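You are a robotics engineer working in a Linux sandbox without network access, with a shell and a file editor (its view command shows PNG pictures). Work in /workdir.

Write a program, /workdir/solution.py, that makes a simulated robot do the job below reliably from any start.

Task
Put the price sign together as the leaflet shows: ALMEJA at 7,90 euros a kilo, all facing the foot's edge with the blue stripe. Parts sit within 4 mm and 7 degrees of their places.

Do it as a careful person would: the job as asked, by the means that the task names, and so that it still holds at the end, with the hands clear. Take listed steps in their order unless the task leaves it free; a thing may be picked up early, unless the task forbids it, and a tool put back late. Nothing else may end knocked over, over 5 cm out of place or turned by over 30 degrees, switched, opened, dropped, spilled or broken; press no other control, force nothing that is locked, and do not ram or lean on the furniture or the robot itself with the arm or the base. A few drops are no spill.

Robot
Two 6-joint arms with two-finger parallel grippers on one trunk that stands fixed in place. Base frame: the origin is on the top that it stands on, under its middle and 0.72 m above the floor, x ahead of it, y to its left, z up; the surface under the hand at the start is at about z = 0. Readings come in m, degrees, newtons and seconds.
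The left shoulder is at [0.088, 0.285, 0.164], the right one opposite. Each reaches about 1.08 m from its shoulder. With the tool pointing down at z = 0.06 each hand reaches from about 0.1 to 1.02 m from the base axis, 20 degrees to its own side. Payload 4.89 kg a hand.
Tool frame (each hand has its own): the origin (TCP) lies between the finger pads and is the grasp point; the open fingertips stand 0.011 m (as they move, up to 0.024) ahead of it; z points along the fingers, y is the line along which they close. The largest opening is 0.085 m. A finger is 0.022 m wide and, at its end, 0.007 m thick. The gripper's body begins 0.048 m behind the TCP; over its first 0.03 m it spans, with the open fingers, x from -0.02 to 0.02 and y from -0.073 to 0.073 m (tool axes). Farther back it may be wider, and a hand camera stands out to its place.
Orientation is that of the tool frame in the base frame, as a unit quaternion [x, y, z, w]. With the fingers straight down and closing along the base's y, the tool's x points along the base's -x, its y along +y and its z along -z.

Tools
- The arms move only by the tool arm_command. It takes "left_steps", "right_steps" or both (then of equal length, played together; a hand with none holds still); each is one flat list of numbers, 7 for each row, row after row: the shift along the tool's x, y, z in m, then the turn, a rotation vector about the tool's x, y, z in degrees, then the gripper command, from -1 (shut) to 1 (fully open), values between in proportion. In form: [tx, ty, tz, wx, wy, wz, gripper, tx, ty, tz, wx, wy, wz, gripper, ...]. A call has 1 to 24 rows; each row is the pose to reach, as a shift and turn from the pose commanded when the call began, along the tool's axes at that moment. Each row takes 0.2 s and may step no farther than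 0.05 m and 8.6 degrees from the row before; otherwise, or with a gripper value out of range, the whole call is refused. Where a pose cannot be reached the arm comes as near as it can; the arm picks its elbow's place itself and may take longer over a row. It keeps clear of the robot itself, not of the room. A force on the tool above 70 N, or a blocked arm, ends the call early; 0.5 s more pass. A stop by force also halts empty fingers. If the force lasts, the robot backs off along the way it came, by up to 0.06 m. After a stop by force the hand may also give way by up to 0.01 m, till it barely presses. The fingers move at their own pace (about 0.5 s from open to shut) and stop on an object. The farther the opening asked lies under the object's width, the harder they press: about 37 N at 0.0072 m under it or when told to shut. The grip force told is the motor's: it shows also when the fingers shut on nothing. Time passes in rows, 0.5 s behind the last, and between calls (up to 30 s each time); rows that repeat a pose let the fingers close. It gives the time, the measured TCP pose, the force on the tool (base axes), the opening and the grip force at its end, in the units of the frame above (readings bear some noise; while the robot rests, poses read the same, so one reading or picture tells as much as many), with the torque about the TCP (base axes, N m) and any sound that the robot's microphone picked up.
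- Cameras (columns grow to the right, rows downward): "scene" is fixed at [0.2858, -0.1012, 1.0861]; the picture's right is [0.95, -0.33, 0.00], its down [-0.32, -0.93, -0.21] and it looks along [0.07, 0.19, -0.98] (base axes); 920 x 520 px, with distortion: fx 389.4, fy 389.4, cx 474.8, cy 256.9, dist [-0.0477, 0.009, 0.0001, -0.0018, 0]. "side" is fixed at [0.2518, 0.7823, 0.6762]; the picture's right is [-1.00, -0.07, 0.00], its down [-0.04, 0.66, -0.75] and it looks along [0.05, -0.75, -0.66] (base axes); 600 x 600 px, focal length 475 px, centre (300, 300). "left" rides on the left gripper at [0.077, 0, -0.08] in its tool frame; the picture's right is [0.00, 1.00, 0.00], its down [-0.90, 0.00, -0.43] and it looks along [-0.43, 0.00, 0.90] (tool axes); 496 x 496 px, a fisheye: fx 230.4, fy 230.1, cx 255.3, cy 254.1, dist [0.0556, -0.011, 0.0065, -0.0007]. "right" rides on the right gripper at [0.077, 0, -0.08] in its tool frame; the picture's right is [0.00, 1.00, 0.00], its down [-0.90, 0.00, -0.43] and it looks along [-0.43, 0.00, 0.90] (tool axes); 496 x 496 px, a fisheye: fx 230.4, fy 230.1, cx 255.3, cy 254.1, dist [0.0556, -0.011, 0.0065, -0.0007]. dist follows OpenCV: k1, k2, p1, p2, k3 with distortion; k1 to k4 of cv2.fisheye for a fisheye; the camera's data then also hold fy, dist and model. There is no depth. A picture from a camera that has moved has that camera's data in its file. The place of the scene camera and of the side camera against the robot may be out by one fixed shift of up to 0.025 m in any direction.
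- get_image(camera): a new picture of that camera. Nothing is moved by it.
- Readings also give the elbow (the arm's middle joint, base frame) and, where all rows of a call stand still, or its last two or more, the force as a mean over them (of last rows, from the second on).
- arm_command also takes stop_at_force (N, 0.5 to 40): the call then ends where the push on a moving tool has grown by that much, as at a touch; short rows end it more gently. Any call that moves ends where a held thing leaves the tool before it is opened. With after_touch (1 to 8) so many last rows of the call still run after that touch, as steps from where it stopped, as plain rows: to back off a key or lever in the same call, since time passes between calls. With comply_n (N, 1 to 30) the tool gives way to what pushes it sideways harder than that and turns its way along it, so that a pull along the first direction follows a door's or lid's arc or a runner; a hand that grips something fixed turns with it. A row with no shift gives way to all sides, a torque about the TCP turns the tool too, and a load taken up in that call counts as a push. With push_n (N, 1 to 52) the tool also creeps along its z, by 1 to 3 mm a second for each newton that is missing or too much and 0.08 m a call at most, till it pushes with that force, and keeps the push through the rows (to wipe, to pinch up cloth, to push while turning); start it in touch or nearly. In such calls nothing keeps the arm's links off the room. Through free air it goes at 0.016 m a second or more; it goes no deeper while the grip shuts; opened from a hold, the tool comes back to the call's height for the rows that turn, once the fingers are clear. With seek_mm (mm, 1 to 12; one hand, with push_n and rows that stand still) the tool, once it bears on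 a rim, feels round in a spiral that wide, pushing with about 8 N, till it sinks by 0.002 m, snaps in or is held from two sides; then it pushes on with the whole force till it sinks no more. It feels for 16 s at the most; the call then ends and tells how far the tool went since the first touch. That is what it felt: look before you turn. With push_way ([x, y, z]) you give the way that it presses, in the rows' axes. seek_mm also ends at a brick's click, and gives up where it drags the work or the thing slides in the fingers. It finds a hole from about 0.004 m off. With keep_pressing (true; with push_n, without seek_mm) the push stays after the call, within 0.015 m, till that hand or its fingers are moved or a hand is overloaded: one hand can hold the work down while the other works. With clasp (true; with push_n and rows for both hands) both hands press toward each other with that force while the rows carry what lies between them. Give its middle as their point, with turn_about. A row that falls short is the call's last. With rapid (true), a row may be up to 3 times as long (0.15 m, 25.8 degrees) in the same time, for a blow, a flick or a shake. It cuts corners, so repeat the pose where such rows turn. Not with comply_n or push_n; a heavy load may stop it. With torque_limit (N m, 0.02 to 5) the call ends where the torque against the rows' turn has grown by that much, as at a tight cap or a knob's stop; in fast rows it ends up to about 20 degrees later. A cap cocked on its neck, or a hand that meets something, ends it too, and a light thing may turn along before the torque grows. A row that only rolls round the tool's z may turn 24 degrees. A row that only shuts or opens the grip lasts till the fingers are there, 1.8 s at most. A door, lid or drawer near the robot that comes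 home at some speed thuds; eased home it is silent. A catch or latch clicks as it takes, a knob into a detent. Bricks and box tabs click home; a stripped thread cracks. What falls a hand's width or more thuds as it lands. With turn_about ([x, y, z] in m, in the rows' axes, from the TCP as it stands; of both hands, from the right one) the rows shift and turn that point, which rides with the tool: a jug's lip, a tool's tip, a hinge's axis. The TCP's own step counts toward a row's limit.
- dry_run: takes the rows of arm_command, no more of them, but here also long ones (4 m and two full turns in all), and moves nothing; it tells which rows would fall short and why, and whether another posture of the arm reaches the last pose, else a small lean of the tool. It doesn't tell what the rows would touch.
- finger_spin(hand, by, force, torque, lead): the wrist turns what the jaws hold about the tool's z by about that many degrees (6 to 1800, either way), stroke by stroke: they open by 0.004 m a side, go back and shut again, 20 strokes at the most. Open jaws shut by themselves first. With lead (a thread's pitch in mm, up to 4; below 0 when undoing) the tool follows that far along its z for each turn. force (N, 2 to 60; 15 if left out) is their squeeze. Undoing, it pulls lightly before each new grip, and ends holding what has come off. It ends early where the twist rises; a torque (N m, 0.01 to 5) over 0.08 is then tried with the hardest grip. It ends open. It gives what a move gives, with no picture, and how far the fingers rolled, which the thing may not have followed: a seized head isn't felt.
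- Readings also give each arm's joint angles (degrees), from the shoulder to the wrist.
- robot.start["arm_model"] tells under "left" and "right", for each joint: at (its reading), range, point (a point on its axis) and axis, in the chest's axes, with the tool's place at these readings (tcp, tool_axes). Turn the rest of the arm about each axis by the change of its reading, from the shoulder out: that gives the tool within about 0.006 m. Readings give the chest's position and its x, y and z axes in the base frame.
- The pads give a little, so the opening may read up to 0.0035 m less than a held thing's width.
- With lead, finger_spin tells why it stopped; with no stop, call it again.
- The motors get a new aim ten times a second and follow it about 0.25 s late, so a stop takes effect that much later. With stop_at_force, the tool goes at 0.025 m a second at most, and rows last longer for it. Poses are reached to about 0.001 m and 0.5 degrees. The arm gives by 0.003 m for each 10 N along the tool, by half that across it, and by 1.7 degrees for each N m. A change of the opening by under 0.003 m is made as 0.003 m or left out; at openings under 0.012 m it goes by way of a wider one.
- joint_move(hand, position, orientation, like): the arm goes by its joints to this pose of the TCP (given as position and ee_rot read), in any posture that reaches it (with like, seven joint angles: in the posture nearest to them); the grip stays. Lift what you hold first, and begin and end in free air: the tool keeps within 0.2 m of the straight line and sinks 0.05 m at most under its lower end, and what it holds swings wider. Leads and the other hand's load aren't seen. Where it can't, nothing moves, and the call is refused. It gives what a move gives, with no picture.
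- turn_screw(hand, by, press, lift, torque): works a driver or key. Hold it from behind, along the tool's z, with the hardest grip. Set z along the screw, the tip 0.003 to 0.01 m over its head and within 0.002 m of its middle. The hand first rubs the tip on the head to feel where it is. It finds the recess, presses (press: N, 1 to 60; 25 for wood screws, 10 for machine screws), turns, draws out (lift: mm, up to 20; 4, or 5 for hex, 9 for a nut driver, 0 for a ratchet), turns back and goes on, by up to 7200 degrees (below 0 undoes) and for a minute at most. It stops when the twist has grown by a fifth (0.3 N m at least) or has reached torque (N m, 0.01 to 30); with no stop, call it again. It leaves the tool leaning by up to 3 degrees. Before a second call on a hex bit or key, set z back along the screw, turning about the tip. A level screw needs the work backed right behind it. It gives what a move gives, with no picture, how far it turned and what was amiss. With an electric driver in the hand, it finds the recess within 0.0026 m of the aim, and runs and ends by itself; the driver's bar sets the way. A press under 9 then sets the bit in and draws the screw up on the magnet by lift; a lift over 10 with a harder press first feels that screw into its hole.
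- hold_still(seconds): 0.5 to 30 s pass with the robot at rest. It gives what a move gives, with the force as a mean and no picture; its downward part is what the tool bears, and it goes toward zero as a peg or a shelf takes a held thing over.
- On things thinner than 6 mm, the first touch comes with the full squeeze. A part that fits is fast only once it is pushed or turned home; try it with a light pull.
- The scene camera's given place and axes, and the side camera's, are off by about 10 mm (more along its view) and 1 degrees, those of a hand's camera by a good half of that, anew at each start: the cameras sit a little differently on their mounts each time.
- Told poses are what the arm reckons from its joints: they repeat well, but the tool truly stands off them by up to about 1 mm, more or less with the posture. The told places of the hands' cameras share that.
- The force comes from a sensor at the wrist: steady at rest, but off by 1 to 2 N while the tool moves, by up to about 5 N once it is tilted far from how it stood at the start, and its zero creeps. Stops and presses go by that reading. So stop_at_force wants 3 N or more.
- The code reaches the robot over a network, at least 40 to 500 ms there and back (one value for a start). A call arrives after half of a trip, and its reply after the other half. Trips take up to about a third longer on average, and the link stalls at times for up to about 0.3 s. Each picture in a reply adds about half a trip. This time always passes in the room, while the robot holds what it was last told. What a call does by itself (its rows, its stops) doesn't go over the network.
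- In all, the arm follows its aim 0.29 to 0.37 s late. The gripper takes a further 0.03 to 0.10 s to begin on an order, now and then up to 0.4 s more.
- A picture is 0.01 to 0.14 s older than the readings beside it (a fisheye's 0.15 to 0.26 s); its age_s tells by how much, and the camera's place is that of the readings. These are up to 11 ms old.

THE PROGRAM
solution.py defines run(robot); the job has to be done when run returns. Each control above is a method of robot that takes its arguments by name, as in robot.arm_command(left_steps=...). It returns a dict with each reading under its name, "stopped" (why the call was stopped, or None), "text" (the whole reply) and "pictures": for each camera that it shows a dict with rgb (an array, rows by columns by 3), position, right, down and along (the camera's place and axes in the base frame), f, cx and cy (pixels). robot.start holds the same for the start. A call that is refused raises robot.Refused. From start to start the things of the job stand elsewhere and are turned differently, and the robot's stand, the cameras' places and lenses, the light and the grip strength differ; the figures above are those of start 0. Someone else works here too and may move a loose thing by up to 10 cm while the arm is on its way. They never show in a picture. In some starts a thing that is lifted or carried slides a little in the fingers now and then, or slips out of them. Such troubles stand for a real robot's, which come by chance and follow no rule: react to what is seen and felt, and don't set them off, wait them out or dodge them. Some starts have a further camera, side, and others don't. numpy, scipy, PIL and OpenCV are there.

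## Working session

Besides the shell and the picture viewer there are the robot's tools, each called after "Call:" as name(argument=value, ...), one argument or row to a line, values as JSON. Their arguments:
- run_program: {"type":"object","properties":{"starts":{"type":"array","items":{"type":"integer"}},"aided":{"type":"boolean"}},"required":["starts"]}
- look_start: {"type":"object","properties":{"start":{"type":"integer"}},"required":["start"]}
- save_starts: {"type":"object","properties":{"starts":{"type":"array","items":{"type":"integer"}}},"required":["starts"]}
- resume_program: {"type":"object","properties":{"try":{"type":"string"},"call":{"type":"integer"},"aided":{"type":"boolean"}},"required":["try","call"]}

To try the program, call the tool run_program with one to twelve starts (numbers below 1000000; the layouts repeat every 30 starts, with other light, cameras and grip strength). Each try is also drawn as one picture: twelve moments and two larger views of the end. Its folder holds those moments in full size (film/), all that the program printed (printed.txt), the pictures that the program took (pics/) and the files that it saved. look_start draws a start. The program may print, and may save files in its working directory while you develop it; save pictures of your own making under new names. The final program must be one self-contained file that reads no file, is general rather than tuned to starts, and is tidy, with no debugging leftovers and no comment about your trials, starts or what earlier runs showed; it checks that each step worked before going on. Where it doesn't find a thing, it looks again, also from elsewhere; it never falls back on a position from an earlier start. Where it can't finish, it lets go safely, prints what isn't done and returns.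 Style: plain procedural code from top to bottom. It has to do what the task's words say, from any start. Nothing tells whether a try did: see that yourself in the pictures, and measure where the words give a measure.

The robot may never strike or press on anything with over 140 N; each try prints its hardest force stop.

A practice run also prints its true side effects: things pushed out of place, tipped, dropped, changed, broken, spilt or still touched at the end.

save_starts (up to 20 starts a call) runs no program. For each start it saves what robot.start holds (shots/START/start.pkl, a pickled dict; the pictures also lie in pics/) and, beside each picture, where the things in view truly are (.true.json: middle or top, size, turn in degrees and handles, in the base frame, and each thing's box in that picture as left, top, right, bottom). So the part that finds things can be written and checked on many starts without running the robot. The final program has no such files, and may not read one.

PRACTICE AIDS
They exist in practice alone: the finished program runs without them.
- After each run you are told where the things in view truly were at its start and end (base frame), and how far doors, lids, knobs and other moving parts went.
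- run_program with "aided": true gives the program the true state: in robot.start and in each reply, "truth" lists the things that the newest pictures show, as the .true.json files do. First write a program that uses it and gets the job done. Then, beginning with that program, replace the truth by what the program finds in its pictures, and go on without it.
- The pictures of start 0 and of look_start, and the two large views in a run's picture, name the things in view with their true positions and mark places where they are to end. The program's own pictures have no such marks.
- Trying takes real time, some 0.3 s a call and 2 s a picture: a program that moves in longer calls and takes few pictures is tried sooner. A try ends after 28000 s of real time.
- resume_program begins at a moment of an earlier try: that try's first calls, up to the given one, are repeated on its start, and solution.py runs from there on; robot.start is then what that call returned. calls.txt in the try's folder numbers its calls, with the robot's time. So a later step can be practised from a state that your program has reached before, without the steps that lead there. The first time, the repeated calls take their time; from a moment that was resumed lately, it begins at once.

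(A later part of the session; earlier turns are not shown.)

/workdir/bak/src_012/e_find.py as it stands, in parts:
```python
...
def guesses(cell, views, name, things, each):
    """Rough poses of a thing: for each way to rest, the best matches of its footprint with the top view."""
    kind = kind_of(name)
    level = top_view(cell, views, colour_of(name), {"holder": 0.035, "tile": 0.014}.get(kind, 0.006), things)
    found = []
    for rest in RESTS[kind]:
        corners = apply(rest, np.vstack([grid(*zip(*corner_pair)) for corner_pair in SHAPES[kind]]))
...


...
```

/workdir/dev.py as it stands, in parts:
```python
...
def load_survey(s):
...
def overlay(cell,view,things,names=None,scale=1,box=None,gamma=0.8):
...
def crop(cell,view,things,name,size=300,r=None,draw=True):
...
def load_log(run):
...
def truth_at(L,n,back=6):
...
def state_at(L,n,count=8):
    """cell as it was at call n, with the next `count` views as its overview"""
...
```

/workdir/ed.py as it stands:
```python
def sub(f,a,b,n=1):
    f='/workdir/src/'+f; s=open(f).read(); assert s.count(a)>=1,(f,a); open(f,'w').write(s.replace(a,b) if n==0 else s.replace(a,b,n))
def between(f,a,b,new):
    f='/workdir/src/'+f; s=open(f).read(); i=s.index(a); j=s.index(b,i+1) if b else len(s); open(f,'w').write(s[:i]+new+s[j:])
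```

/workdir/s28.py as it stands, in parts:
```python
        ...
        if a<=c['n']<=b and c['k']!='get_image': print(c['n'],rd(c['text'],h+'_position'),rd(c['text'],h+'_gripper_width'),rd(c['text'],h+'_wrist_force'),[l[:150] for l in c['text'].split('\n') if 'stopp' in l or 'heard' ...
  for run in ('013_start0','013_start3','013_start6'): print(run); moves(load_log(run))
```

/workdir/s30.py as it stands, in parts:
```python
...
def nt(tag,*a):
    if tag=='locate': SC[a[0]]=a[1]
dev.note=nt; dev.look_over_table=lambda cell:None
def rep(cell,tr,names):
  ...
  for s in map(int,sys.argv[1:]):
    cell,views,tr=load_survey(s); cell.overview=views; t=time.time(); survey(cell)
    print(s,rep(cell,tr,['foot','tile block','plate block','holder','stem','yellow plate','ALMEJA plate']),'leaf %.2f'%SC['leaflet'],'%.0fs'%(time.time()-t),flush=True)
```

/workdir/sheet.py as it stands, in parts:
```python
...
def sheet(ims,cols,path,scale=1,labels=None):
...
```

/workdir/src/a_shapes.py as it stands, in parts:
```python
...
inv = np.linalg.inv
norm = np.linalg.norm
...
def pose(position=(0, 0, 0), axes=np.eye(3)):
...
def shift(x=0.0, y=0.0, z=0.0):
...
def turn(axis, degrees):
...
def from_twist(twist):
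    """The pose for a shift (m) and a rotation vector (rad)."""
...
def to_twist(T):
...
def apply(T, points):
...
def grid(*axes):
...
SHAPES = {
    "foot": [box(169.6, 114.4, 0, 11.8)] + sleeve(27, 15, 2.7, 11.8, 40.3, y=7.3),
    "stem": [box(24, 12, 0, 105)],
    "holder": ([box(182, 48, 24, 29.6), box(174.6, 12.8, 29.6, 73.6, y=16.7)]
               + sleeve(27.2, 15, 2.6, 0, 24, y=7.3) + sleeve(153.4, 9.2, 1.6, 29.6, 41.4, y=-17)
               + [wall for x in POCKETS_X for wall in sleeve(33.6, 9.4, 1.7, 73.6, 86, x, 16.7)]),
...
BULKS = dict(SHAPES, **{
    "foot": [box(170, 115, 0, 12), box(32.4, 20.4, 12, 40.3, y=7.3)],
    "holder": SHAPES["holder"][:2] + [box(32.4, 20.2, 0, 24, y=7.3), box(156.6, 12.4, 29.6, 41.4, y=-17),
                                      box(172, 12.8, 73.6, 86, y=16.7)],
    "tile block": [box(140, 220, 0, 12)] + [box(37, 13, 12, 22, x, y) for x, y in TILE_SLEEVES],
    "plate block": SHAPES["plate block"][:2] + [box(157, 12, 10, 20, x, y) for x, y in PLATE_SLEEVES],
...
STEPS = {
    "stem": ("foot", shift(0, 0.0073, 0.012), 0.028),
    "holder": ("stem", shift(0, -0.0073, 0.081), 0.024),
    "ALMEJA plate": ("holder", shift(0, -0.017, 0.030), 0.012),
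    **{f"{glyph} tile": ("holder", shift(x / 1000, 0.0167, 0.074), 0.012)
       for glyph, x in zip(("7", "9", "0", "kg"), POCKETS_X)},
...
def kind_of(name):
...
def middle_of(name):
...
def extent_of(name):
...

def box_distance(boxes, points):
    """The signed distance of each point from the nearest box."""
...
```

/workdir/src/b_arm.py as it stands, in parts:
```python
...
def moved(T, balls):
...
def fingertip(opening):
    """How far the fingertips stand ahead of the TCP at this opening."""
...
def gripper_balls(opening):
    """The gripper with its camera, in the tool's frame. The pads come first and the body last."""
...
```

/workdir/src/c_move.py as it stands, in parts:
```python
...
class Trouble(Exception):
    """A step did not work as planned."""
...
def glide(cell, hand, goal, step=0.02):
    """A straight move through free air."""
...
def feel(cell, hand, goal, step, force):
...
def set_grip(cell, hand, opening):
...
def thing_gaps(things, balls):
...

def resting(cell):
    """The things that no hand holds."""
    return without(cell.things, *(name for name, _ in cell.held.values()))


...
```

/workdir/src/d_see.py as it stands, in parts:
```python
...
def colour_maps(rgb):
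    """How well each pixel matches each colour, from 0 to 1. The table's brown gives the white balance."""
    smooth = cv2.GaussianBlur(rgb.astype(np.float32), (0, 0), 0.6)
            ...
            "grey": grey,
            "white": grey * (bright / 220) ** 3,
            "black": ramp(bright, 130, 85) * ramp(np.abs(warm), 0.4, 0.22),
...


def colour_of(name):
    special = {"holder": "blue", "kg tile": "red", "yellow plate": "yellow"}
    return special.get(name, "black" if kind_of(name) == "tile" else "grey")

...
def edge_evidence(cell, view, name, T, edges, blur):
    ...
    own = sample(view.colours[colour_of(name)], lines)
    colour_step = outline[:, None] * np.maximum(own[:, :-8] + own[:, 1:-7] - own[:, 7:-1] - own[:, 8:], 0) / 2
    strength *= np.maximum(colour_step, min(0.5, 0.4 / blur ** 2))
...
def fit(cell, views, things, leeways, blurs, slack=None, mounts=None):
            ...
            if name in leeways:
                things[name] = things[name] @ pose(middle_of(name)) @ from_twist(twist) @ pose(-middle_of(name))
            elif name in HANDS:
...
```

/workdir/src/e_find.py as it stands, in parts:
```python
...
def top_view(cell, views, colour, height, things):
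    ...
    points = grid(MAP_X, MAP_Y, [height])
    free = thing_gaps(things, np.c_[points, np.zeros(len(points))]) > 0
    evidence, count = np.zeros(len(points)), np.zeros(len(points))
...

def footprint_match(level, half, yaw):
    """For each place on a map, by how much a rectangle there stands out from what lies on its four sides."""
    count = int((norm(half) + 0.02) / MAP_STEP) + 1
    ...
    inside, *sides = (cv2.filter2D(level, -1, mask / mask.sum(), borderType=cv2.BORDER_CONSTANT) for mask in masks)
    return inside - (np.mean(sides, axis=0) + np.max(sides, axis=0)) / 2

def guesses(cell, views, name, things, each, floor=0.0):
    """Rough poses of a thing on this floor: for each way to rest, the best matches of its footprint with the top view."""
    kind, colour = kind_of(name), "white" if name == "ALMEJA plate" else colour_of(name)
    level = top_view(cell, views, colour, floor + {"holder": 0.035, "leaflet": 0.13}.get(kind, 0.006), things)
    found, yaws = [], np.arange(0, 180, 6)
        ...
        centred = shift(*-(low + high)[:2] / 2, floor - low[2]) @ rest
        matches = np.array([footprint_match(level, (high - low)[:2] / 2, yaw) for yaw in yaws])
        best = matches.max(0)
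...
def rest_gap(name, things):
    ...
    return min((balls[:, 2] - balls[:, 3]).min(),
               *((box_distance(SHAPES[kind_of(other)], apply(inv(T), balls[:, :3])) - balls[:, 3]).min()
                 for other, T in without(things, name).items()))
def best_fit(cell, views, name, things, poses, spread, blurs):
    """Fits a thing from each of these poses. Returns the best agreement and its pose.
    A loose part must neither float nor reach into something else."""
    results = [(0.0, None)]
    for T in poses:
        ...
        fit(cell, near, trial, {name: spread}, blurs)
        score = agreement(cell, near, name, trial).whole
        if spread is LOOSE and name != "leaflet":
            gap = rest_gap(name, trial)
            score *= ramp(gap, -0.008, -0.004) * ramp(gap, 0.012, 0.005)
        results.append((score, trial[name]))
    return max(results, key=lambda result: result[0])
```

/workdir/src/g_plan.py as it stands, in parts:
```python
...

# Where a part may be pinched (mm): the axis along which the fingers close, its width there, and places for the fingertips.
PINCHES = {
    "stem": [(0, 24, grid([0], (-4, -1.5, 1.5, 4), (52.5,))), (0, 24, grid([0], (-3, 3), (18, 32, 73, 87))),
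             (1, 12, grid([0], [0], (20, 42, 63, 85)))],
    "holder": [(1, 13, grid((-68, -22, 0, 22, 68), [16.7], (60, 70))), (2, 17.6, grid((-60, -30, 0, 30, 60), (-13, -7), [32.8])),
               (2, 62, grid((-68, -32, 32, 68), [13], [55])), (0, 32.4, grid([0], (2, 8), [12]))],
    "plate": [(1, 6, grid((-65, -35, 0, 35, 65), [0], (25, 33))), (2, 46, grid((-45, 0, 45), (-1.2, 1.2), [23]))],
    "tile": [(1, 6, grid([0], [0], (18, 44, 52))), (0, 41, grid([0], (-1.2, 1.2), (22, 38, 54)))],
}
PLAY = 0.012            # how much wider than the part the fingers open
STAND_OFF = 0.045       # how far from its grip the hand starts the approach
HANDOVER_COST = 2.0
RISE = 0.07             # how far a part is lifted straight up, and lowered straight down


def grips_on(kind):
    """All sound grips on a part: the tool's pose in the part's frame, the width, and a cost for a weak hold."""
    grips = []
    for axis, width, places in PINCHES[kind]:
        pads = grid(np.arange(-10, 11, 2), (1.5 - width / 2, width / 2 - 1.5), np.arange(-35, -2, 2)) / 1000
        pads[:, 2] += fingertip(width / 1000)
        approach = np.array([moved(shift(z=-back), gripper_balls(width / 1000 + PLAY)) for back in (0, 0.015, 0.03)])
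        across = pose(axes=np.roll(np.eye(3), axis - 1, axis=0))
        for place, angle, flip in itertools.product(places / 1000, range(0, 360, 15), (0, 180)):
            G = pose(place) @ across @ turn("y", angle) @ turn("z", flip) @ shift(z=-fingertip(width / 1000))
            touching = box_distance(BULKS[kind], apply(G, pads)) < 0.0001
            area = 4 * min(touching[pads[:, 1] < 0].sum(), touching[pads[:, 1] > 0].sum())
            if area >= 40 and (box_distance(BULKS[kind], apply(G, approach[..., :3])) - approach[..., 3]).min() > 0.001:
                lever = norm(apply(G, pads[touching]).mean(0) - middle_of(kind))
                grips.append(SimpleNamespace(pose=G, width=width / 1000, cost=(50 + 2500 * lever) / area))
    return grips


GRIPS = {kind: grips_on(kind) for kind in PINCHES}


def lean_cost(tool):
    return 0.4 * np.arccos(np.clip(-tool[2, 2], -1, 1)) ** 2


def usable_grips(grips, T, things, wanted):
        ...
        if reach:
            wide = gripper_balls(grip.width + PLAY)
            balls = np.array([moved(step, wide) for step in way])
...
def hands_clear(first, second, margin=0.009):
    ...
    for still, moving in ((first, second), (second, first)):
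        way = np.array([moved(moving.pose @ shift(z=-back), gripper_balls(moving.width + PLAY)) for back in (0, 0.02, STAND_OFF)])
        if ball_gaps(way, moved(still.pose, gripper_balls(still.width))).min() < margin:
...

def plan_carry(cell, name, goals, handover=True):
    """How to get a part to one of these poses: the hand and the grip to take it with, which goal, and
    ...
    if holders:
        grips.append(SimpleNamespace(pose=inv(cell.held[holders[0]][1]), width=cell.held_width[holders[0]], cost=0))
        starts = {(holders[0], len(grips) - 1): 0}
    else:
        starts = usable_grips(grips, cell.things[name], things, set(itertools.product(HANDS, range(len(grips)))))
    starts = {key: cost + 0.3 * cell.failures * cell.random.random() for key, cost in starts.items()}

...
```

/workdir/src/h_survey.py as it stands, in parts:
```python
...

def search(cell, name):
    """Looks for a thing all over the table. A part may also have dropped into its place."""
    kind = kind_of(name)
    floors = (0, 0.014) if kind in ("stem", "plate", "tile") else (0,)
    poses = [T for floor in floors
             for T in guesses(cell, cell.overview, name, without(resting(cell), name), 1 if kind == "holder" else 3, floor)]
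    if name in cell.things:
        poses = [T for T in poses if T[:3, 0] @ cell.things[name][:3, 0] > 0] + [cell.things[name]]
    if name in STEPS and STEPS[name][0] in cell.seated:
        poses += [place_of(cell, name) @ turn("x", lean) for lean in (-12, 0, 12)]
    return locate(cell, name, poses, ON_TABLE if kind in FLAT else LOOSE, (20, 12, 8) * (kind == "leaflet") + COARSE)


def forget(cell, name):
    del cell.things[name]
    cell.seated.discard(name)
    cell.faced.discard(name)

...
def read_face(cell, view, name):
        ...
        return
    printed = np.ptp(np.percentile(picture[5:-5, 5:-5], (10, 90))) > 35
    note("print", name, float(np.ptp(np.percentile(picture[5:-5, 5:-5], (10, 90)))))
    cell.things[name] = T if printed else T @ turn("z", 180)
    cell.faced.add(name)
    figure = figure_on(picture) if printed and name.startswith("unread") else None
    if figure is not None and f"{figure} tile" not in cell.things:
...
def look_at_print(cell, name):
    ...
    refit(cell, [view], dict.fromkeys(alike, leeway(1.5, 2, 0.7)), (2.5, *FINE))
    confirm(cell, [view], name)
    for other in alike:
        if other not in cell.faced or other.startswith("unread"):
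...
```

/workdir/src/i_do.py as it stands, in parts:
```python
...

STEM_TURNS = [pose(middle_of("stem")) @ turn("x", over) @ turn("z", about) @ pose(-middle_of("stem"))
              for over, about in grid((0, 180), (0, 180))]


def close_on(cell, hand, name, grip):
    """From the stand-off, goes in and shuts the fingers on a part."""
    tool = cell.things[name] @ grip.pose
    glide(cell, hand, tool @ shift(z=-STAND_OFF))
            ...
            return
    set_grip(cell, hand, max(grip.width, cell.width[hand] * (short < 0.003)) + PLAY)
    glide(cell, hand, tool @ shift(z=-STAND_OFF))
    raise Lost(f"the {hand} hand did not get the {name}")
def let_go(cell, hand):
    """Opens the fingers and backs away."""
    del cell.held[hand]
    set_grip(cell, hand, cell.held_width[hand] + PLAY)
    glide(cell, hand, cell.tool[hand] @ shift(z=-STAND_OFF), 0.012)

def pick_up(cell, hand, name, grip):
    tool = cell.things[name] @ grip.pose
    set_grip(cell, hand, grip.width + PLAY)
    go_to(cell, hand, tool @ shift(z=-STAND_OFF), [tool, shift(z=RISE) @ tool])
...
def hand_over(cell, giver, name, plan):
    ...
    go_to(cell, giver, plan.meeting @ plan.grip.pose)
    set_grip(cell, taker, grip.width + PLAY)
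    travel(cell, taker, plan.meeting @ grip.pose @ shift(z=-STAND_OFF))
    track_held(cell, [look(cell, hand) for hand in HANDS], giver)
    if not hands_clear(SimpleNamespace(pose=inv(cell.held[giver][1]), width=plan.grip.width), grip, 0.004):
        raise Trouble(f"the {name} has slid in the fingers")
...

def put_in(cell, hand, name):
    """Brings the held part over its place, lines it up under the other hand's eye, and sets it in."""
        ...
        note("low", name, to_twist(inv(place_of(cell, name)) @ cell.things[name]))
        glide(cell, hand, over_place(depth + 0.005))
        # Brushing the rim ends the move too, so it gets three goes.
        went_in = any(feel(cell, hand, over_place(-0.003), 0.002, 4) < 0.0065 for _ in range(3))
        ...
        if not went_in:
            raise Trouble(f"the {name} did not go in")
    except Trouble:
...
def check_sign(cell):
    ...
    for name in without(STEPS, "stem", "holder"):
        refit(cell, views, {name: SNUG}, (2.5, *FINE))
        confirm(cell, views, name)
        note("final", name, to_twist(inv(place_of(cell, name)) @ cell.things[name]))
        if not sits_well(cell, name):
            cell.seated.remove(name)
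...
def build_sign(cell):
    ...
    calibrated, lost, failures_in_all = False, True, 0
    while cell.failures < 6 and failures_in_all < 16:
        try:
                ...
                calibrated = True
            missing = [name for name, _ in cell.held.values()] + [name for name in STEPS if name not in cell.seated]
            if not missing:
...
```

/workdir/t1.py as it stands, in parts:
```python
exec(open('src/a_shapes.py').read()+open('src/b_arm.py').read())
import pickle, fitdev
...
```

View /workdir/tmp/s.png

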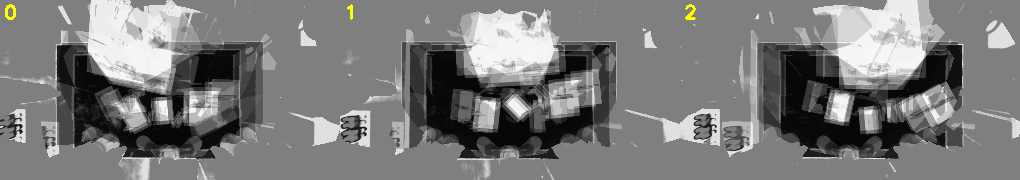

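```bash
cd /workdir && export OMP_NUM_THREADS=1 && python - <<'E'
from ed import *
sub('e_find.py','floor + {"holder": 0.035, "leaflet": 0.13}.get(kind, 0.006)','floor + (0.035 if kind == "holder" else 0.006)')
sub('e_find.py','''def footprint_match(level, half, yaw):
    """For each place on a map, by how much a rectangle there stands out from what lies on its four sides."""''','''def footprint_match(level, half, yaw, pool):
    """For each place on a map, by how much a rectangle there stands out from its four sides, pooled into one."""''')
sub('e_find.py','inside - (np.mean(sides, axis=0) + np.max(sides, axis=0)) / 2','inside - pool(sides, axis=0)')
sub('e_find.py','''    kind, colour = kind_of(name), "white" if name == "ALMEJA plate" else colour_of(name)
''','''    kind = kind_of(name)
    # On a pale block the white plate is only a little brighter, but it is so on all sides.
    colour, pool = ("white", np.max) if name == "ALMEJA plate" else (colour_of(name), np.mean)
''')
sub('e_find.py','(high - low)[:2] / 2, yaw) for','(high - low)[:2] / 2, yaw, pool) for')
E
(python s30.py 0 1 2 3 4 8 > tmp/a.txt 2>&1 & python s30.py 10 11 13 19 20 25 > tmp/b.txt 2>&1; wait); cat tmp/a.txt tmp/b.txt; python - <<'E'
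from s30 import *
L=load_log('013_start6'); cell=state_at(L,153); cell.seated|={'stem','holder'}; t=time.time(); survey(cell); print(rep(cell,truth_at(L,174,20),['ALMEJA plate']),time.time()-t,cell.things['ALMEJA plate'][:3,:3].round(2))
pickle.dump((cell.things,cell.seated),open('tmp/drop6.pkl','wb'))
L=load_log('013_start3'); cell=state_at(L,229); cell.seated|={'stem','holder','ALMEJA plate','7 tile'}; t=time.time(); survey(cell); search(cell,'9 tile'); print(rep(cell,truth_at(L,250,20),['9 tile']),time.time()-t)
pickle.dump((cell.things,cell.seated),open('tmp/drop3.pkl','wb'))
E
```

```text
0 foot:0.62 tile b:0.64 plate :0.56 holder:0.66 stem:0.80 yellow:0.60 ALMEJA:0.39 leaf 0.74 27s
1 foot:0.73 tile b:0.61 plate :0.53 holder:0.64 stem:0.48 yellow:0.69 ALMEJA:0.40 leaf 0.70 27s
2 foot:0.75 tile b:0.66 plate :0.66 holder:0.70 stem:0.81(ERR 4mm -0d) yellow:0.74 ALMEJA:0.46 leaf 0.78 28s
3 foot:0.71 tile b:0.58 plate :0.63 holder:0.68 stem:0.74(ERR 5mm -0d) yellow:0.60 ALMEJA:0.39 leaf 0.70 27s
4 foot:0.75 tile b:0.60 plate :0.73 holder:0.74 stem:0.68 yellow:0.67 ALMEJA:0.40 leaf 0.70 29s
8 foot:0.73 tile b:0.62 plate :0.74 holder:0.72 stem:0.61 yellow:0.80 ALMEJA:0.47 leaf 0.67 27s
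10 foot:0.69 tile b:0.57 plate :0.64 holder:0.73(ERR 4mm -0d) stem:0.52 yellow:0.64 ALMEJA:0.39 leaf 0.62 27s
11 foot:0.64 tile b:0.60 plate :0.50 holder:0.71 stem:0.37 yellow:0.76 ALMEJA:0.51(ERR 292mm -2d) leaf 0.68 48s
13 foot:0.72 tile b:0.63 plate :0.62 holder:0.73 stem:0.71 yellow:0.79 ALMEJA:0.47 leaf 0.67 27s
19 foot:0.75 tile b:0.66 plate :0.68 holder:0.74 stem:0.75 yellow:0.79 ALMEJA:0.46 leaf 0.67 27s
20 foot:0.66 tile b:0.61 plate :0.67 holder:0.69 stem:0.77 yellow:0.80 ALMEJA:0.44 leaf 0.74 26s
25 foot:0.61 tile b:0.59 plate :0.62 holder:0.68 stem:0.58 yellow:0.78 ALMEJA:0.42 leaf 0.71 25s
ALMEJA:0.45(ERR 504mm 10d) 11.657718181610107 [[ 0.    0.98  0.18]
 [ 1.    0.01 -0.07]
 [-0.07  0.18 -0.98]]
9 tile:0.67 18.295871019363403
```

```bash
cd /workdir && export OMP_NUM_THREADS=1 && cat > s31.py <<'E'
from s30 import *
def cands(cell,name,truth,top=6):
    things=without(cell.things,name); R=[]
    for floor in (0,0.014):
        for T in guesses(cell,cell.overview,name,things,3,floor):
            tr={**things,name:T}; near=best_views(cell,cell.overview,name,tr,4); fit(cell,near,tr,{name:LOOSE},COARSE); a=agreement(cell,near,name,tr)
            c=apply(tr[name],middle_of(name)); R.append((a.whole,a.least,a.points,rest_gap(name,tr)*1000,norm(c-truth)*1000,norm(apply(T,middle_of(name))-truth)*1000,np.degrees(np.arccos(tr[name][2,2])),c,tr))
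    R.sort(key=lambda r:-r[0]); good=[r for r in R if r[4]<8][:2]
    for r in [r for r in R if r[4]>=8 and -8<r[3]<12][:top]+good: print('  w%.2f l%.2f pts%.0f gap%.0f err%.0f (start %.0f) tilt%.0f'%r[:7],r[7].round(2))
    return R
if __name__=='__main__':
    cell,views,tr=load_survey(11); cell.overview=views; survey(cell); R=cands(cell,'ALMEJA plate',tr['clam name plate']['centre'],4); ims=[]
    def show(r): return [crop(cell,v,r[8],'ALMEJA plate',250) for v in best_views(cell,cell.overview,'ALMEJA plate',r[8],2)]
    ims+=show(R[0])+show(min(R,key=lambda r:r[4])); print()
    L=load_log('013_start6'); cell=state_at(L,153); cell.seated|={'stem','holder'}; survey(cell); R=cands(cell,'ALMEJA plate',[0.416,-0.282,0.018],4)
    ims+=show([r for r in R if -8<r[3]<12][0])+show(min(R,key=lambda r:r[4])); sheet(ims,4,'tmp/s.png',1)
E
python s31.py
```

```text
  w0.51 l0.14 pts310 gap-3 err292 (start 291) tilt13 [0.51 0.01 0.03]
  w0.46 l0.14 pts294 gap-0 err340 (start 336) tilt169 [0.51 0.06 0.03]
  w0.46 l0.15 pts295 gap-3 err341 (start 336) tilt13 [0.51 0.06 0.03]
  w0.43 l0.19 pts102 gap-8 err89 (start 88) tilt79 [ 0.53 -0.22  0.  ]
  w0.43 l0.19 pts279 gap-7 err7 (start 14) tilt103 [ 0.47 -0.27  0.02]
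  w0.43 l0.18 pts283 gap-7 err7 (start 14) tilt104 [ 0.47 -0.28  0.02]

  w0.45 l0.23 pts326 gap-4 err504 (start 482) tilt169 [0.51 0.21 0.03]
  w0.45 l0.18 pts322 gap-4 err500 (start 482) tilt169 [0.51 0.21 0.03]
  w0.44 l0.15 pts329 gap-4 err486 (start 482) tilt12 [0.51 0.2  0.03]
  w0.43 l0.29 pts159 gap-6 err266 (start 281) tilt44 [ 0.53 -0.04  0.02]
```

View /workdir/tmp/s.png

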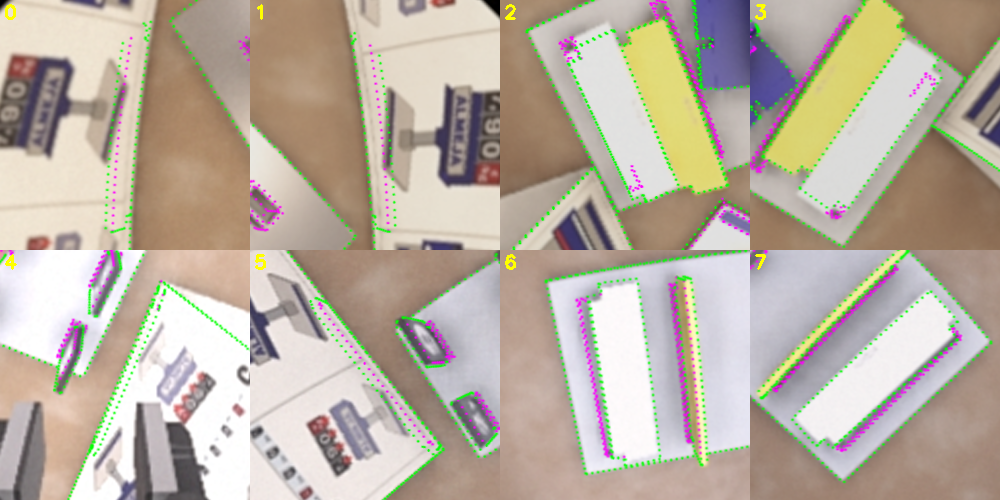

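```bash
cd /workdir && export OMP_NUM_THREADS=1 && python - <<'E'
from ed import *
sub('d_see.py','"white": grey * (bright / 220) ** 3,','"white": grey * (bright / 140) ** 3,')
sub('d_see.py','''    """How well each pixel matches each colour, from 0 to 1. The table's brown gives the white balance."""''','''    """How well each pixel matches each colour, from 0 to 1; white goes on growing with the brightness.
    The table's brown gives the white balance."""''')
sub('d_see.py','"yellow plate": "yellow"}','"yellow plate": "yellow", "ALMEJA plate": "white"}')
sub('d_see.py','np.maximum(own[:, :-8] + own[:, 1:-7] - own[:, 7:-1] - own[:, 8:], 0) / 2','ramp(own[:, :-8] + own[:, 1:-7] - own[:, 7:-1] - own[:, 8:], 0, 2)')
sub('e_find.py','''    kind = kind_of(name)
    # On a pale block the white plate is only a little brighter, but it is so on all sides.
    colour, pool = ("white", np.max) if name == "ALMEJA plate" else (colour_of(name), np.mean)
''','''    kind, colour = kind_of(name), colour_of(name)
    # On a pale block the white plate is only a little brighter, but it is so on all sides.
    pool = np.max if colour == "white" else np.mean
''')
sub('e_find.py','''        score = agreement(cell, near, name, trial).whole
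        if spread is LOOSE and name != "leaflet":
            gap = rest_gap(name, trial)
            score *= ramp(gap, -0.008, -0.004) * ramp(gap, 0.012, 0.005)
''','''        seen = agreement(cell, near, name, trial)
        score = np.sqrt(seen.whole * max(seen.least, 0))
        if spread is LOOSE and name != "leaflet":
            gap = rest_gap(name, trial)
            score *= ramp(gap, -0.008, -0.004) * ramp(gap, 0.012, 0.005)
''')
sub('e_find.py','box_distance(SHAPES[kind_of(other)], apply','box_distance((BULKS if other == "leaflet" else SHAPES)[kind_of(other)], apply')
sub('e_find.py','thing_gaps(things, np.c_[points, np.zeros(len(points))]) > 0','thing_gaps(things, np.c_[points, np.full(len(points), 0.003)]) > 0')
E
python - <<'E'
from s31 import *
for s in (0,4,10,25):
    cell,views,tr=load_survey(s); cell.overview=views
    cell.things={}
    rough = {}
    for name in FLAT: rough[name] = guesses(cell, cell.overview, name, rough, 1)[0]
    fit(cell, cell.overview, rough, dict.fromkeys(FLAT, ON_TABLE), COARSE, SLACK, MOUNTS); cell.things=rough; search(cell,'leaflet')
    T=cell.things['leaflet']; t=tr['leaflet']; F=shift(*t['centre'][:2])@turn('z',t['yaw']); M=inv(F)@T
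    print(t['size'],'bottom',(M[:3,3]*1000).round(),'top',(apply(M,np.array([0,0,0.297]))*1000).round())
v=best_views(cell,views,'leaflet',cell.things,4); sheet([overlay(cell,x,cell.things,['leaflet'],0.7) for x in v[:3]],3,'tmp/s.png',1)
E
```

```text
[0.42, 0.193, 0.265] bottom [  0. -96.  11.] top [ -1.  56. 266.]
[0.42, 0.193, 0.265] bottom [ -1. -96.   5.] top [ -2.  52. 262.]
[0.42, 0.193, 0.265] bottom [  1. -95.   7.] top [ -3.  57. 262.]
[0.42, 0.193, 0.265] bottom [  0. -97.  10.] top [ -1.  56. 265.]
```

View /workdir/tmp/s.png

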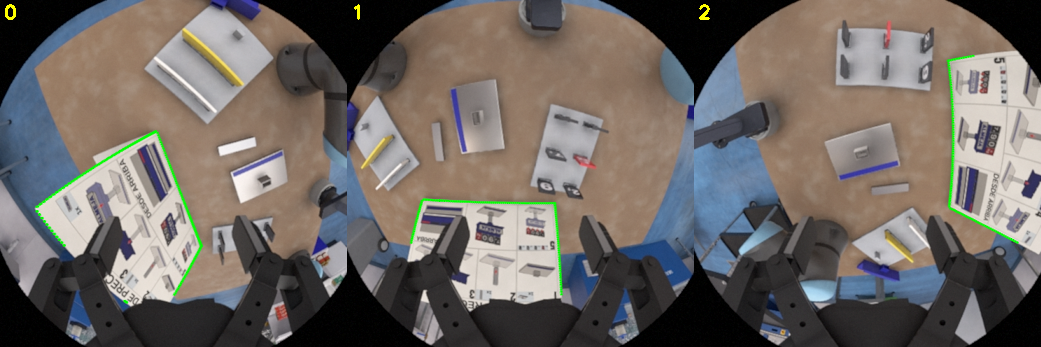

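```bash
cd /workdir && export OMP_NUM_THREADS=1 && (python s30.py 0 1 2 3 4 8 > tmp/a.txt 2>&1 & python s30.py 10 11 13 19 20 25 > tmp/b.txt 2>&1; wait); cat tmp/a.txt tmp/b.txt; python s31.py
```

```text
0 foot:0.56 tile b:0.59 plate :0.51 holder:0.63 stem:0.79 yellow:0.57 ALMEJA:0.64 leaf 0.67 27s
1 foot:0.72 tile b:0.59 plate :0.53 holder:0.63 stem:0.49 yellow:0.63 ALMEJA:0.61 leaf 0.60 28s
2 foot:0.74 tile b:0.63 plate :0.61 holder:0.67 stem:0.77 yellow:0.75 ALMEJA:0.79 leaf 0.75 29s
3 foot:0.70 tile b:0.54 plate :0.62 holder:0.67 stem:0.66(ERR 5mm -0d) yellow:0.56 ALMEJA:0.56 leaf 0.62 26s
4 foot:0.74 tile b:0.58 plate :0.69 holder:0.73 stem:0.58 yellow:0.64 ALMEJA:0.78 leaf 0.60 28s
8 foot:0.73 tile b:0.58 plate :0.72 holder:0.71 stem:0.54 yellow:0.77 ALMEJA:0.61 leaf 0.57 28s
10 foot:0.67 tile b:0.55 plate :0.52 holder:0.73(ERR 4mm -0d) stem:0.54 yellow:0.51 ALMEJA:0.51 leaf 0.51 26s
11 foot:0.61 tile b:0.58 plate :0.47 holder:0.71 stem:NONE0.33 yellow:0.71 ALMEJA:0.83 leaf 0.62 49s
13 foot:0.71 tile b:0.59 plate :0.55 holder:0.73 stem:0.65 yellow:0.73 ALMEJA:0.67 leaf 0.57 28s
19 foot:0.75 tile b:0.63 plate :0.65 holder:0.72 stem:0.67 yellow:0.77 ALMEJA:0.68 leaf 0.61 26s
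20 foot:0.61 tile b:0.55 plate :0.65 holder:0.69 stem:0.73 yellow:0.78 ALMEJA:0.66 leaf 0.70 28s
25 foot:0.57 tile b:0.57 plate :0.61 holder:0.68 stem:0.53 yellow:0.71 ALMEJA:0.70 leaf 0.67 25s
  w0.35 l0.20 pts361 gap-1 err320 (start 301) tilt134 [ 0.18 -0.13  0.02]
  w0.35 l0.20 pts361 gap-2 err320 (start 306) tilt134 [ 0.18 -0.13  0.02]
  w0.33 l0.18 pts359 gap-4 err320 (start 301) tilt174 [ 0.18 -0.13  0.02]
  w0.33 l0.18 pts361 gap-3 err321 (start 301) tilt174 [ 0.18 -0.13  0.02]
  w0.88 l0.77 pts347 gap1 err2 (start 24) tilt108 [ 0.47 -0.28  0.02]
  w0.88 l0.79 pts349 gap1 err2 (start 24) tilt109 [ 0.47 -0.28  0.02]

  w0.38 l0.22 pts265 gap-3 err558 (start 571) tilt23 [0.27 0.26 0.03]
  w0.38 l0.16 pts269 gap-2 err569 (start 571) tilt22 [0.27 0.27 0.03]
  w0.31 l0.14 pts241 gap-4 err561 (start 571) tilt159 [0.27 0.26 0.03]
  w0.27 l0.19 pts207 gap-6 err863 (start 874) tilt43 [0.73 0.52 0.01]
  w0.89 l0.84 pts386 gap0 err2 (start 6) tilt100 [ 0.41 -0.28  0.02]
  w0.88 l0.86 pts359 gap-1 err2 (start 16) tilt98 [ 0.41 -0.28  0.02]
```

```bash
cd /workdir && export OMP_NUM_THREADS=1 && python - <<'E'
from s31 import *
cell,views,tr=load_survey(11); cell.overview=views; survey(cell); print(tr['sign stem'])
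R=cands(cell,'stem',tr['sign stem']['centre'],3); r=max([r for r in R if r[4]<10],key=lambda r:r[0])
V=best_views(cell,views,'stem',r[8],4); print([round(agreement(cell,[v],'stem',r[8]).whole,2) for v in V])
sheet([crop(cell,v,r[8],'stem',200,draw=d) for d in (False,True) for v in V],4,'tmp/s.png',1)
pickle.dump((cell.things,cell.seated),open('tmp/lay11.pkl','wb'))
E
```

```text
{'name': 'sign stem', 'centre': [0.218, -0.138, 0.006], 'size': [0.024, 0.012, 0.105], 'yaw': -90.0, 'tilt': 90, 'foot_top_z': [0.0, 0.012]}
  w0.47 l0.07 pts272 gap-6 err32 (start 38) tilt91 [ 0.19 -0.14  0.  ]
  w0.45 l0.06 pts262 gap-5 err33 (start 32) tilt90 [ 0.25 -0.14  0.  ]
  w0.45 l0.07 pts272 gap-5 err36 (start 38) tilt90 [ 0.18 -0.14  0.  ]
  w0.74 l0.63 pts272 gap-6 err3 (start 14) tilt88 [ 0.22 -0.14  0.  ]
  w0.73 l0.62 pts272 gap-8 err4 (start 4) tilt87 [ 0.22 -0.14  0.  ]
[np.float64(0.71), np.float64(0.62), np.float64(0.72), np.float64(0.55)]
```

View /workdir/tmp/s.png

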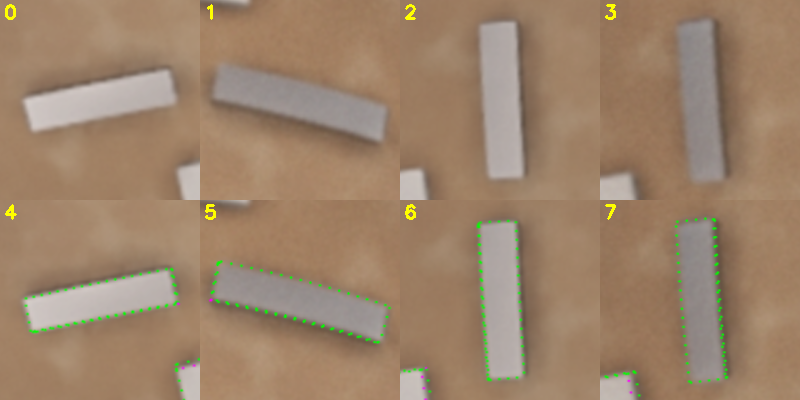

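```bash
cd /workdir && export OMP_NUM_THREADS=1 && python - <<'E'
from ed import *
between('h_survey.py','def search(','def forget(','''def search(cell, name):
    """Looks for a thing all over the table. A small part most likely lies flat on it, but it may also lean,
    lie on something else, or have dropped into its place."""
    kind, others = kind_of(name), without(resting(cell), name)
    poses = guesses(cell, cell.overview, name, others, 1 if kind == "holder" else 3)
    if name in cell.things:
        poses = [T for T in poses if T[:3, 0] @ cell.things[name][:3, 0] > 0] + [cell.things[name]]
    if kind in ("stem", "plate", "tile"):
        if locate(cell, name, poses, ON_TABLE, COARSE, 0.5):
            return True
        poses += guesses(cell, cell.overview, name, others, 3, 0.014)
    if name in STEPS and STEPS[name][0] in cell.seated:
        poses += [place_of(cell, name) @ turn("x", lean) for lean in (-12, 0, 12)]
    return locate(cell, name, poses, ON_TABLE if kind in FLAT else LOOSE, (20, 12, 8) * (kind == "leaflet") + COARSE)


''')
sub('e_find.py','''        if spread is LOOSE and name != "leaflet":''','''        if name not in (*FLAT, "leaflet") and len(poses) > 1:''')
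sub('e_find.py','''    A loose part must neither float nor reach into something else."""''','''    A part that is searched for must neither float nor reach into something else."""''')
s=open('src/e_find.py').read(); print('len(poses) > 1' in s)
E
grep -n "best_fit" src/*.py; sed -i "s/    if tag=='locate': SC\[a\[0\]\]=a\[1\]/    if tag=='locate': SC[a[0]]=a[1]; SC[a[0]+'_']=SC.get(a[0]+'_','')+' %.2f'%a[1]/; s/'leaf %.2f'%SC\['leaflet'\]/'stem tries',SC['stem_']/" s30.py; sed -i 's/cell,views,tr=load_survey(s); cell.overview=views; t=time.time(); survey(cell)/SC.clear(); cell,views,tr=load_survey(s); cell.overview=views; t=time.time(); survey(cell)/; s/e>4 or/e>3 or/' s30.py;  (python s30.py 0 1 2 3 4 8 > tmp/a.txt 2>&1 & python s30.py 10 11 13 19 20 25 > tmp/b.txt 2>&1; wait); cat tmp/a.txt tmp/b.txt
```

```text
True
src/e_find.py:118:def best_fit(cell, views, name, things, poses, spread, blurs):
src/h_survey.py:27:    score, T = best_fit(cell, cell.overview, name, resting(cell), poses, spread, blurs)
src/i_do.py:44:        score, T = best_fit(cell, views, name, cell.things, slides, IN_HAND, COARSE)
0 foot:0.56 tile b:0.59 plate :0.51 holder:0.63 stem:0.76 yellow:0.57 ALMEJA:0.64 stem tries  0.76 25s
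1 foot:0.72 tile b:0.59 plate :0.53 holder:0.63 stem:0.49(ERR 3mm -1d) yellow:0.63 ALMEJA:0.61 stem tries  0.49 0.49 29s
2 foot:0.74 tile b:0.63 plate :0.61 holder:0.67(ERR 3mm 0d) stem:0.77 yellow:0.75 ALMEJA:0.79 stem tries  0.77 23s
3 foot:0.70 tile b:0.54 plate :0.62 holder:0.67 stem:0.64 yellow:0.56(ERR 3mm 0d) ALMEJA:0.56 stem tries  0.64 22s
4 foot:0.74 tile b:0.58 plate :0.69 holder:0.73 stem:0.58 yellow:0.64 ALMEJA:0.78 stem tries  0.58 23s
8 foot:0.73 tile b:0.58 plate :0.72 holder:0.71 stem:0.55 yellow:0.77 ALMEJA:0.61 stem tries  0.55 23s
10 foot:0.67 tile b:0.55 plate :0.52 holder:0.73(ERR 4mm -0d) stem:0.54(ERR 3mm -2d) yellow:0.51(ERR 4mm -0d) ALMEJA:0.51 stem tries  0.44 0.54 28s
11 foot:0.61 tile b:0.58 plate :0.47 holder:0.71 stem:0.56 yellow:0.71 ALMEJA:0.83 stem tries  0.56 50s
13 foot:0.71 tile b:0.59 plate :0.55 holder:0.73 stem:0.64 yellow:0.73 ALMEJA:0.67 stem tries  0.64 23s
19 foot:0.75 tile b:0.63 plate :0.65 holder:0.72 stem:0.66 yellow:0.77 ALMEJA:0.68 stem tries  0.66 24s
20 foot:0.61 tile b:0.55 plate :0.65 holder:0.69 stem:0.64 yellow:0.78 ALMEJA:0.66 stem tries  0.64 23s
25 foot:0.57 tile b:0.57 plate :0.61 holder:0.68(ERR 4mm -0d) stem:0.54 yellow:0.71 ALMEJA:0.70 stem tries  0.54 22s
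```

```bash
cd /workdir && export OMP_NUM_THREADS=1 && python - <<'E'
from ed import *
sub('e_find.py','''        if name not in (*FLAT, "leaflet") and len(poses) > 1:''','''        if name not in (*FLAT, "leaflet") and name in resting(cell, trial):''')
sub('e_find.py','''    A part that is searched for must neither''','''    A part that is not held must neither''')
sub('e_find.py','''name not in (*FLAT, "leaflet") and name in resting(cell, trial):''','''name not in (*FLAT, "leaflet", *in_hands(cell)):''')
sub('c_move.py','''def resting(cell):
    """The things that no hand holds."""
    return without(cell.things, *(name for name, _ in cell.held.values()))
''','''def in_hands(cell):
    return [name for name, _ in cell.held.values()]


def resting(cell):
    return without(cell.things, *in_hands(cell))
''')
between('g_plan.py','# Where a part may be pinched','def lean_cost','''# Where a part may be pinched (mm): the axis along which the fingers close, its width there, and places for the fingertips.
PINCHES = {
    "stem": [(0, 24, grid([0], (-4, -1.5, 1.5, 4), (52.5,))), (0, 24, grid([0], (-3, 3), (18, 32, 73, 87))),
             (1, 12, grid([0], [0], (20, 42, 63, 85)))],
    "holder": [(1, 13, grid((-68, -22, 0, 22, 68), [16.7], (60, 70))), (2, 17.6, grid((-60, -30, 0, 30, 60), (-13, -7), [32.8])),
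               (2, 62, grid((-68, -32, 32, 68), [13], [55])), (0, 32.4, grid([0], (2, 8), [12]))],
    "plate": [(1, 6, grid((-65, -35, 0, 35, 65), [0], (25, 33))), (2, 46, grid((-68, -40, 0, 40, 68), (-1.2, 1.2), [23]))],
    "tile": [(1, 6, grid([0], [0], (18, 44, 52))), (0, 41, grid([0], (-1.2, 1.2), (22, 38, 54))),
             (2, 65, grid((-9, 0, 9), (-1.2, 1.2), [32.5]))],
}
# How much wider than the part the fingers open, and by how many degrees they stand askew to it.
# The others are for a thin part that has fallen aslant, or close to something.
EASY_STYLE = 0.012, 0
TIGHT_STYLES = [(0.007, skew) for skew in (0, -7, 7, -15, 15, -25, 25)]
STAND_OFF = 0.045       # how far from its grip the hand starts the approach
HANDOVER_COST = 2.0
RISE = 0.07             # how far a part is lifted straight up, and lowered straight down


def grips_by(kind, axis, span, places, play, skew):
    """The sound grips of one pinch: the tool's pose in the part's frame, the widths, and a cost for a weak hold."""
    sine, cosine = np.sin(np.radians(abs(skew))), np.cos(np.radians(skew))
    width = span * cosine + extent_of(kind).min() * sine
    pads = grid(np.arange(-0.01, 0.011, 0.002), (0.0015 - width / 2, width / 2 - 0.0015), fingertip(width) - np.arange(0.003, 0.036, 0.002))
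    approach = np.array([moved(shift(z=-back), gripper_balls(width + play)) for back in (0, 0.015, 0.03)])
    across = pose(axes=np.roll(np.eye(3), axis - 1, axis=0))
    askew = turn("x", skew) @ shift(z=span / 2 * sine - fingertip(width))
    for place, angle, flip in itertools.product(places, range(0, 360, 15), (0, 180)):
        G = pose(place) @ across @ turn("y", angle) @ turn("z", flip) @ askew
        if (play, skew) == EASY_STYLE or G[1, 2] * np.sign(place[1]) > 0.6:
            touching = box_distance(BULKS[kind], apply(G, pads)) < 0.0001
            area = 4 * min(touching[pads[:, 1] < 0].sum(), touching[pads[:, 1] > 0].sum())
            if area >= 36 and (box_distance(BULKS[kind], apply(G, approach[..., :3])) - approach[..., 3]).min() > 0.001:
                lever = norm(apply(G, pads[touching]).mean(0) - middle_of(kind))
                cost = (50 + 2500 * lever) / area + 0.3 * (play < 0.01) + 4 * sine
                yield SimpleNamespace(pose=G, width=width, opening=width + play, cost=cost)


def grips_on(kind, styles):
    return [grip for (axis, span, places), style in itertools.product(PINCHES[kind], styles)
            for grip in grips_by(kind, axis, span / 1000, places / 1000, *style)]


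GRIPS = {kind: grips_on(kind, [EASY_STYLE]) for kind in PINCHES}
TIGHT_GRIPS = {kind: grips_on(kind, TIGHT_STYLES) for kind in ("stem", "plate", "tile")}


''')
sub('g_plan.py','wide = gripper_balls(grip.width + PLAY)','wide = gripper_balls(grip.opening)')
sub('g_plan.py','gripper_balls(moving.width + PLAY)','gripper_balls(moving.opening)')
sub('g_plan.py','''        grips.append(SimpleNamespace(pose=inv(cell.held[holders[0]][1]), width=cell.held_width[holders[0]], cost=0))
''','''        grips.append(present_grip(cell, holders[0]))
''')
sub('g_plan.py','''    else:
        starts = usable_grips(grips''','''    else:
        grips += TIGHT_GRIPS.get(kind_of(name), [])
        starts = usable_grips(grips''')
sub('g_plan.py','''def plan_carry(''','''def present_grip(cell, hand):
    width = cell.held_width[hand]
    return SimpleNamespace(pose=inv(cell.held[hand][1]), width=width, opening=width + EASY_STYLE[0], cost=0)


def plan_carry(''')
sub('i_do.py','''    set_grip(cell, hand, max(grip.width, cell.width[hand] * (short < 0.003)) + PLAY)
''','''    set_grip(cell, hand, max(grip.opening, cell.width[hand] + 0.005))
''')
sub('i_do.py','''    del cell.held[hand]
    set_grip(cell, hand, cell.held_width[hand] + PLAY)
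''','''    opening = present_grip(cell, hand).opening
    del cell.held[hand]
    set_grip(cell, hand, opening)
''')
sub('i_do.py','set_grip(cell, hand, grip.width + PLAY)','set_grip(cell, hand, grip.opening)')
sub('i_do.py','set_grip(cell, taker, grip.width + PLAY)','set_grip(cell, taker, grip.opening)')
sub('i_do.py','hands_clear(SimpleNamespace(pose=inv(cell.held[giver][1]), width=plan.grip.width), grip, 0.004)','hands_clear(present_grip(cell, giver), grip, 0.004)')
sub('i_do.py','[name for name, _ in cell.held.values()] + [name','in_hands(cell) + [name')
sub('i_do.py','''def put_in(''','''def sink(cell, hand, home, depth):
    """Lowers a held part into its socket. Where it stands on the rim, it is tried a little aside. Tells whether it is in."""
    for x, y in AIMS:
        aim = pose(from_side(cell.things["foot"], x, y, 0) * AIM_STEP) @ home
        glide(cell, hand, shift(z=depth + 0.005) @ aim)
        shorts = [np.inf]
        # Brushing the rim ends a move too, so it goes on for as long as the part gets deeper.
        while len(shorts) < 2 or shorts[-1] < shorts[-2] - 0.001:
            shorts.append(feel(cell, hand, shift(z=-0.003) @ aim, 0.002, 4))
            if shorts[-1] < 0.0065:
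                note("aim", x, y, len(shorts) - 1)
                return True
    return False


def put_in(''')
between('i_do.py','''        glide(cell, hand, over_place(depth + 0.005))
''','''            raise Trouble(f"the {name} did not go in")''','''        went_in = sink(cell, hand, over_place(0), depth)
        note("in", name, 0.0 if went_in else 1.0, to_twist(inv(place_of(cell, name)) @ cell.things[name]))
        if not went_in:
''')
sub('i_do.py','''

def close_on(''','''AIMS, AIM_STEP = [(0, 0), (0, 1), (0, -1), (1, 0), (-1, 0), (1, 1), (-1, -1), (1, -1), (-1, 1)], 0.0018


def close_on(''')
sub('i_do.py','cell.failures < 6 and failures_in_all < 16','cell.failures < 8 and failures_in_all < 30')
sub('i_do.py','''        refit(cell, views, {name: SNUG}, (2.5, *FINE))
        confirm(cell, views, name)
        note("final"''','''        refit(cell, views, {name: SNUG}, (2.5, *FINE))
        confirm(cell, views, name)
        read_face(cell, views[0], name)
        note("final"''')
# reading
sub('h_survey.py','''    printed = np.ptp(np.percentile(picture[5:-5, 5:-5], (10, 90))) > 35
    note("print", name, float(np.ptp(np.percentile(picture[5:-5, 5:-5], (10, 90)))))
''','''    middle = picture[5:-5, 5:-5]
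    contrast = np.std(middle - cv2.GaussianBlur(middle, (0, 0), 5))
    printed = contrast > 10
    note("print", name, float(contrast))
''')
sub('h_survey.py','if printed and name.startswith("unread") else None','if printed and colour_of(name) == "black" and name not in cell.seated else None')
sub('h_survey.py','''    confirm(cell, [view], name)
    for other in alike:''','''    if cell.things[name][2, 2] < 0.9:
        ways_round = [cell.things[name] @ about_middle(name, turn("y", angle)) for angle in (0, 180)]
        cell.things[name] = best_fit(cell, [view], name, cell.things, ways_round, leeway(1.5, 2, 0.3), (2.5, *FINE))[1]
    confirm(cell, [view], name)
    for other in alike:''')
sub('e_find.py','results = [(0.0, None)]','results = []')
sub('a_shapes.py','''def box_distance(''','''def about_middle(name, T):
    """A move that is given about a thing's middle, in the thing's frame."""
    return pose(middle_of(name)) @ T @ pose(-middle_of(name))


def box_distance(''')
sub('d_see.py','things[name] @ pose(middle_of(name)) @ from_twist(twist) @ pose(-middle_of(name))','things[name] @ about_middle(name, from_twist(twist))')
sub('i_do.py','''STEM_TURNS = [pose(middle_of("stem")) @ turn("x", over) @ turn("z", about) @ pose(-middle_of("stem"))
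              for over, about in grid((0, 180), (0, 180))]''','''STEM_TURNS = [about_middle("stem", turn("x", over) @ turn("z", about)) for over, about in grid((0, 180), (0, 180))]''')
E
grep -n PLAY src/*.py; cat > s32.py <<'E'
import time; t0=time.time()
from s30 import *
def d(g): return g and f"w{g.width*1000:.0f}/{g.opening*1000:.0f} at{np.round(apply(g.pose,np.array([0,0,fingertip(g.width)]))*1000,1)} dir{g.pose[:3,2].round(2)} c{g.cost:.1f}"
if __name__=='__main__':
  print(time.time()-t0,{k:len(v) for k,v in GRIPS.items()},{k:len(v) for k,v in TIGHT_GRIPS.items()})
  cell,_,_=load_survey(0)
  for f,name in (('drop2','0 tile'),('drop3','9 tile'),('drop6','ALMEJA plate'),('lay11','ALMEJA plate')):
    if f=='drop6':
        L=load_log('013_start6'); cell=state_at(L,153); cell.seated|={'stem','holder'}; survey(cell); pickle.dump((cell.things,cell.seated),open('tmp/drop6.pkl','wb'))
    cell.things,cell.seated=pickle.load(open(f'tmp/{f}.pkl','rb'))
    if f=='lay11':
        for n in ('stem','holder'): cell.things[n]=place_of(cell,n)
    t=time.time(); p=plan_carry(cell,name,[place_of(cell,name)]); print(f,p and (p.hand,d(p.grip),d(p.second_grip)),round(time.time()-t,1))
E
python s32.py
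```

```text
3.359788179397583 {'stem': 672, 'holder': 508, 'plate': 596, 'tile': 556} {'stem': 752, 'plate': 700, 'tile': 936}
drop2 ('right', 'w65/77 at[ 0.   1.2 32.5] dir[0.26 0.97 0.  ] c1.2', 'w6/18 at[ 0.  0. 18.] dir[-0.71  0.   -0.71] c0.1') 3.1
drop3 ('left', 'w65/77 at[ 9.  -1.2 32.5] dir[-0. -1.  0.] c2.0', 'w6/18 at[ 0.  0. 18.] dir[-0.87  0.   -0.5 ] c0.2') 3.3
drop6 None 1.9
lay11 None 1.5
```

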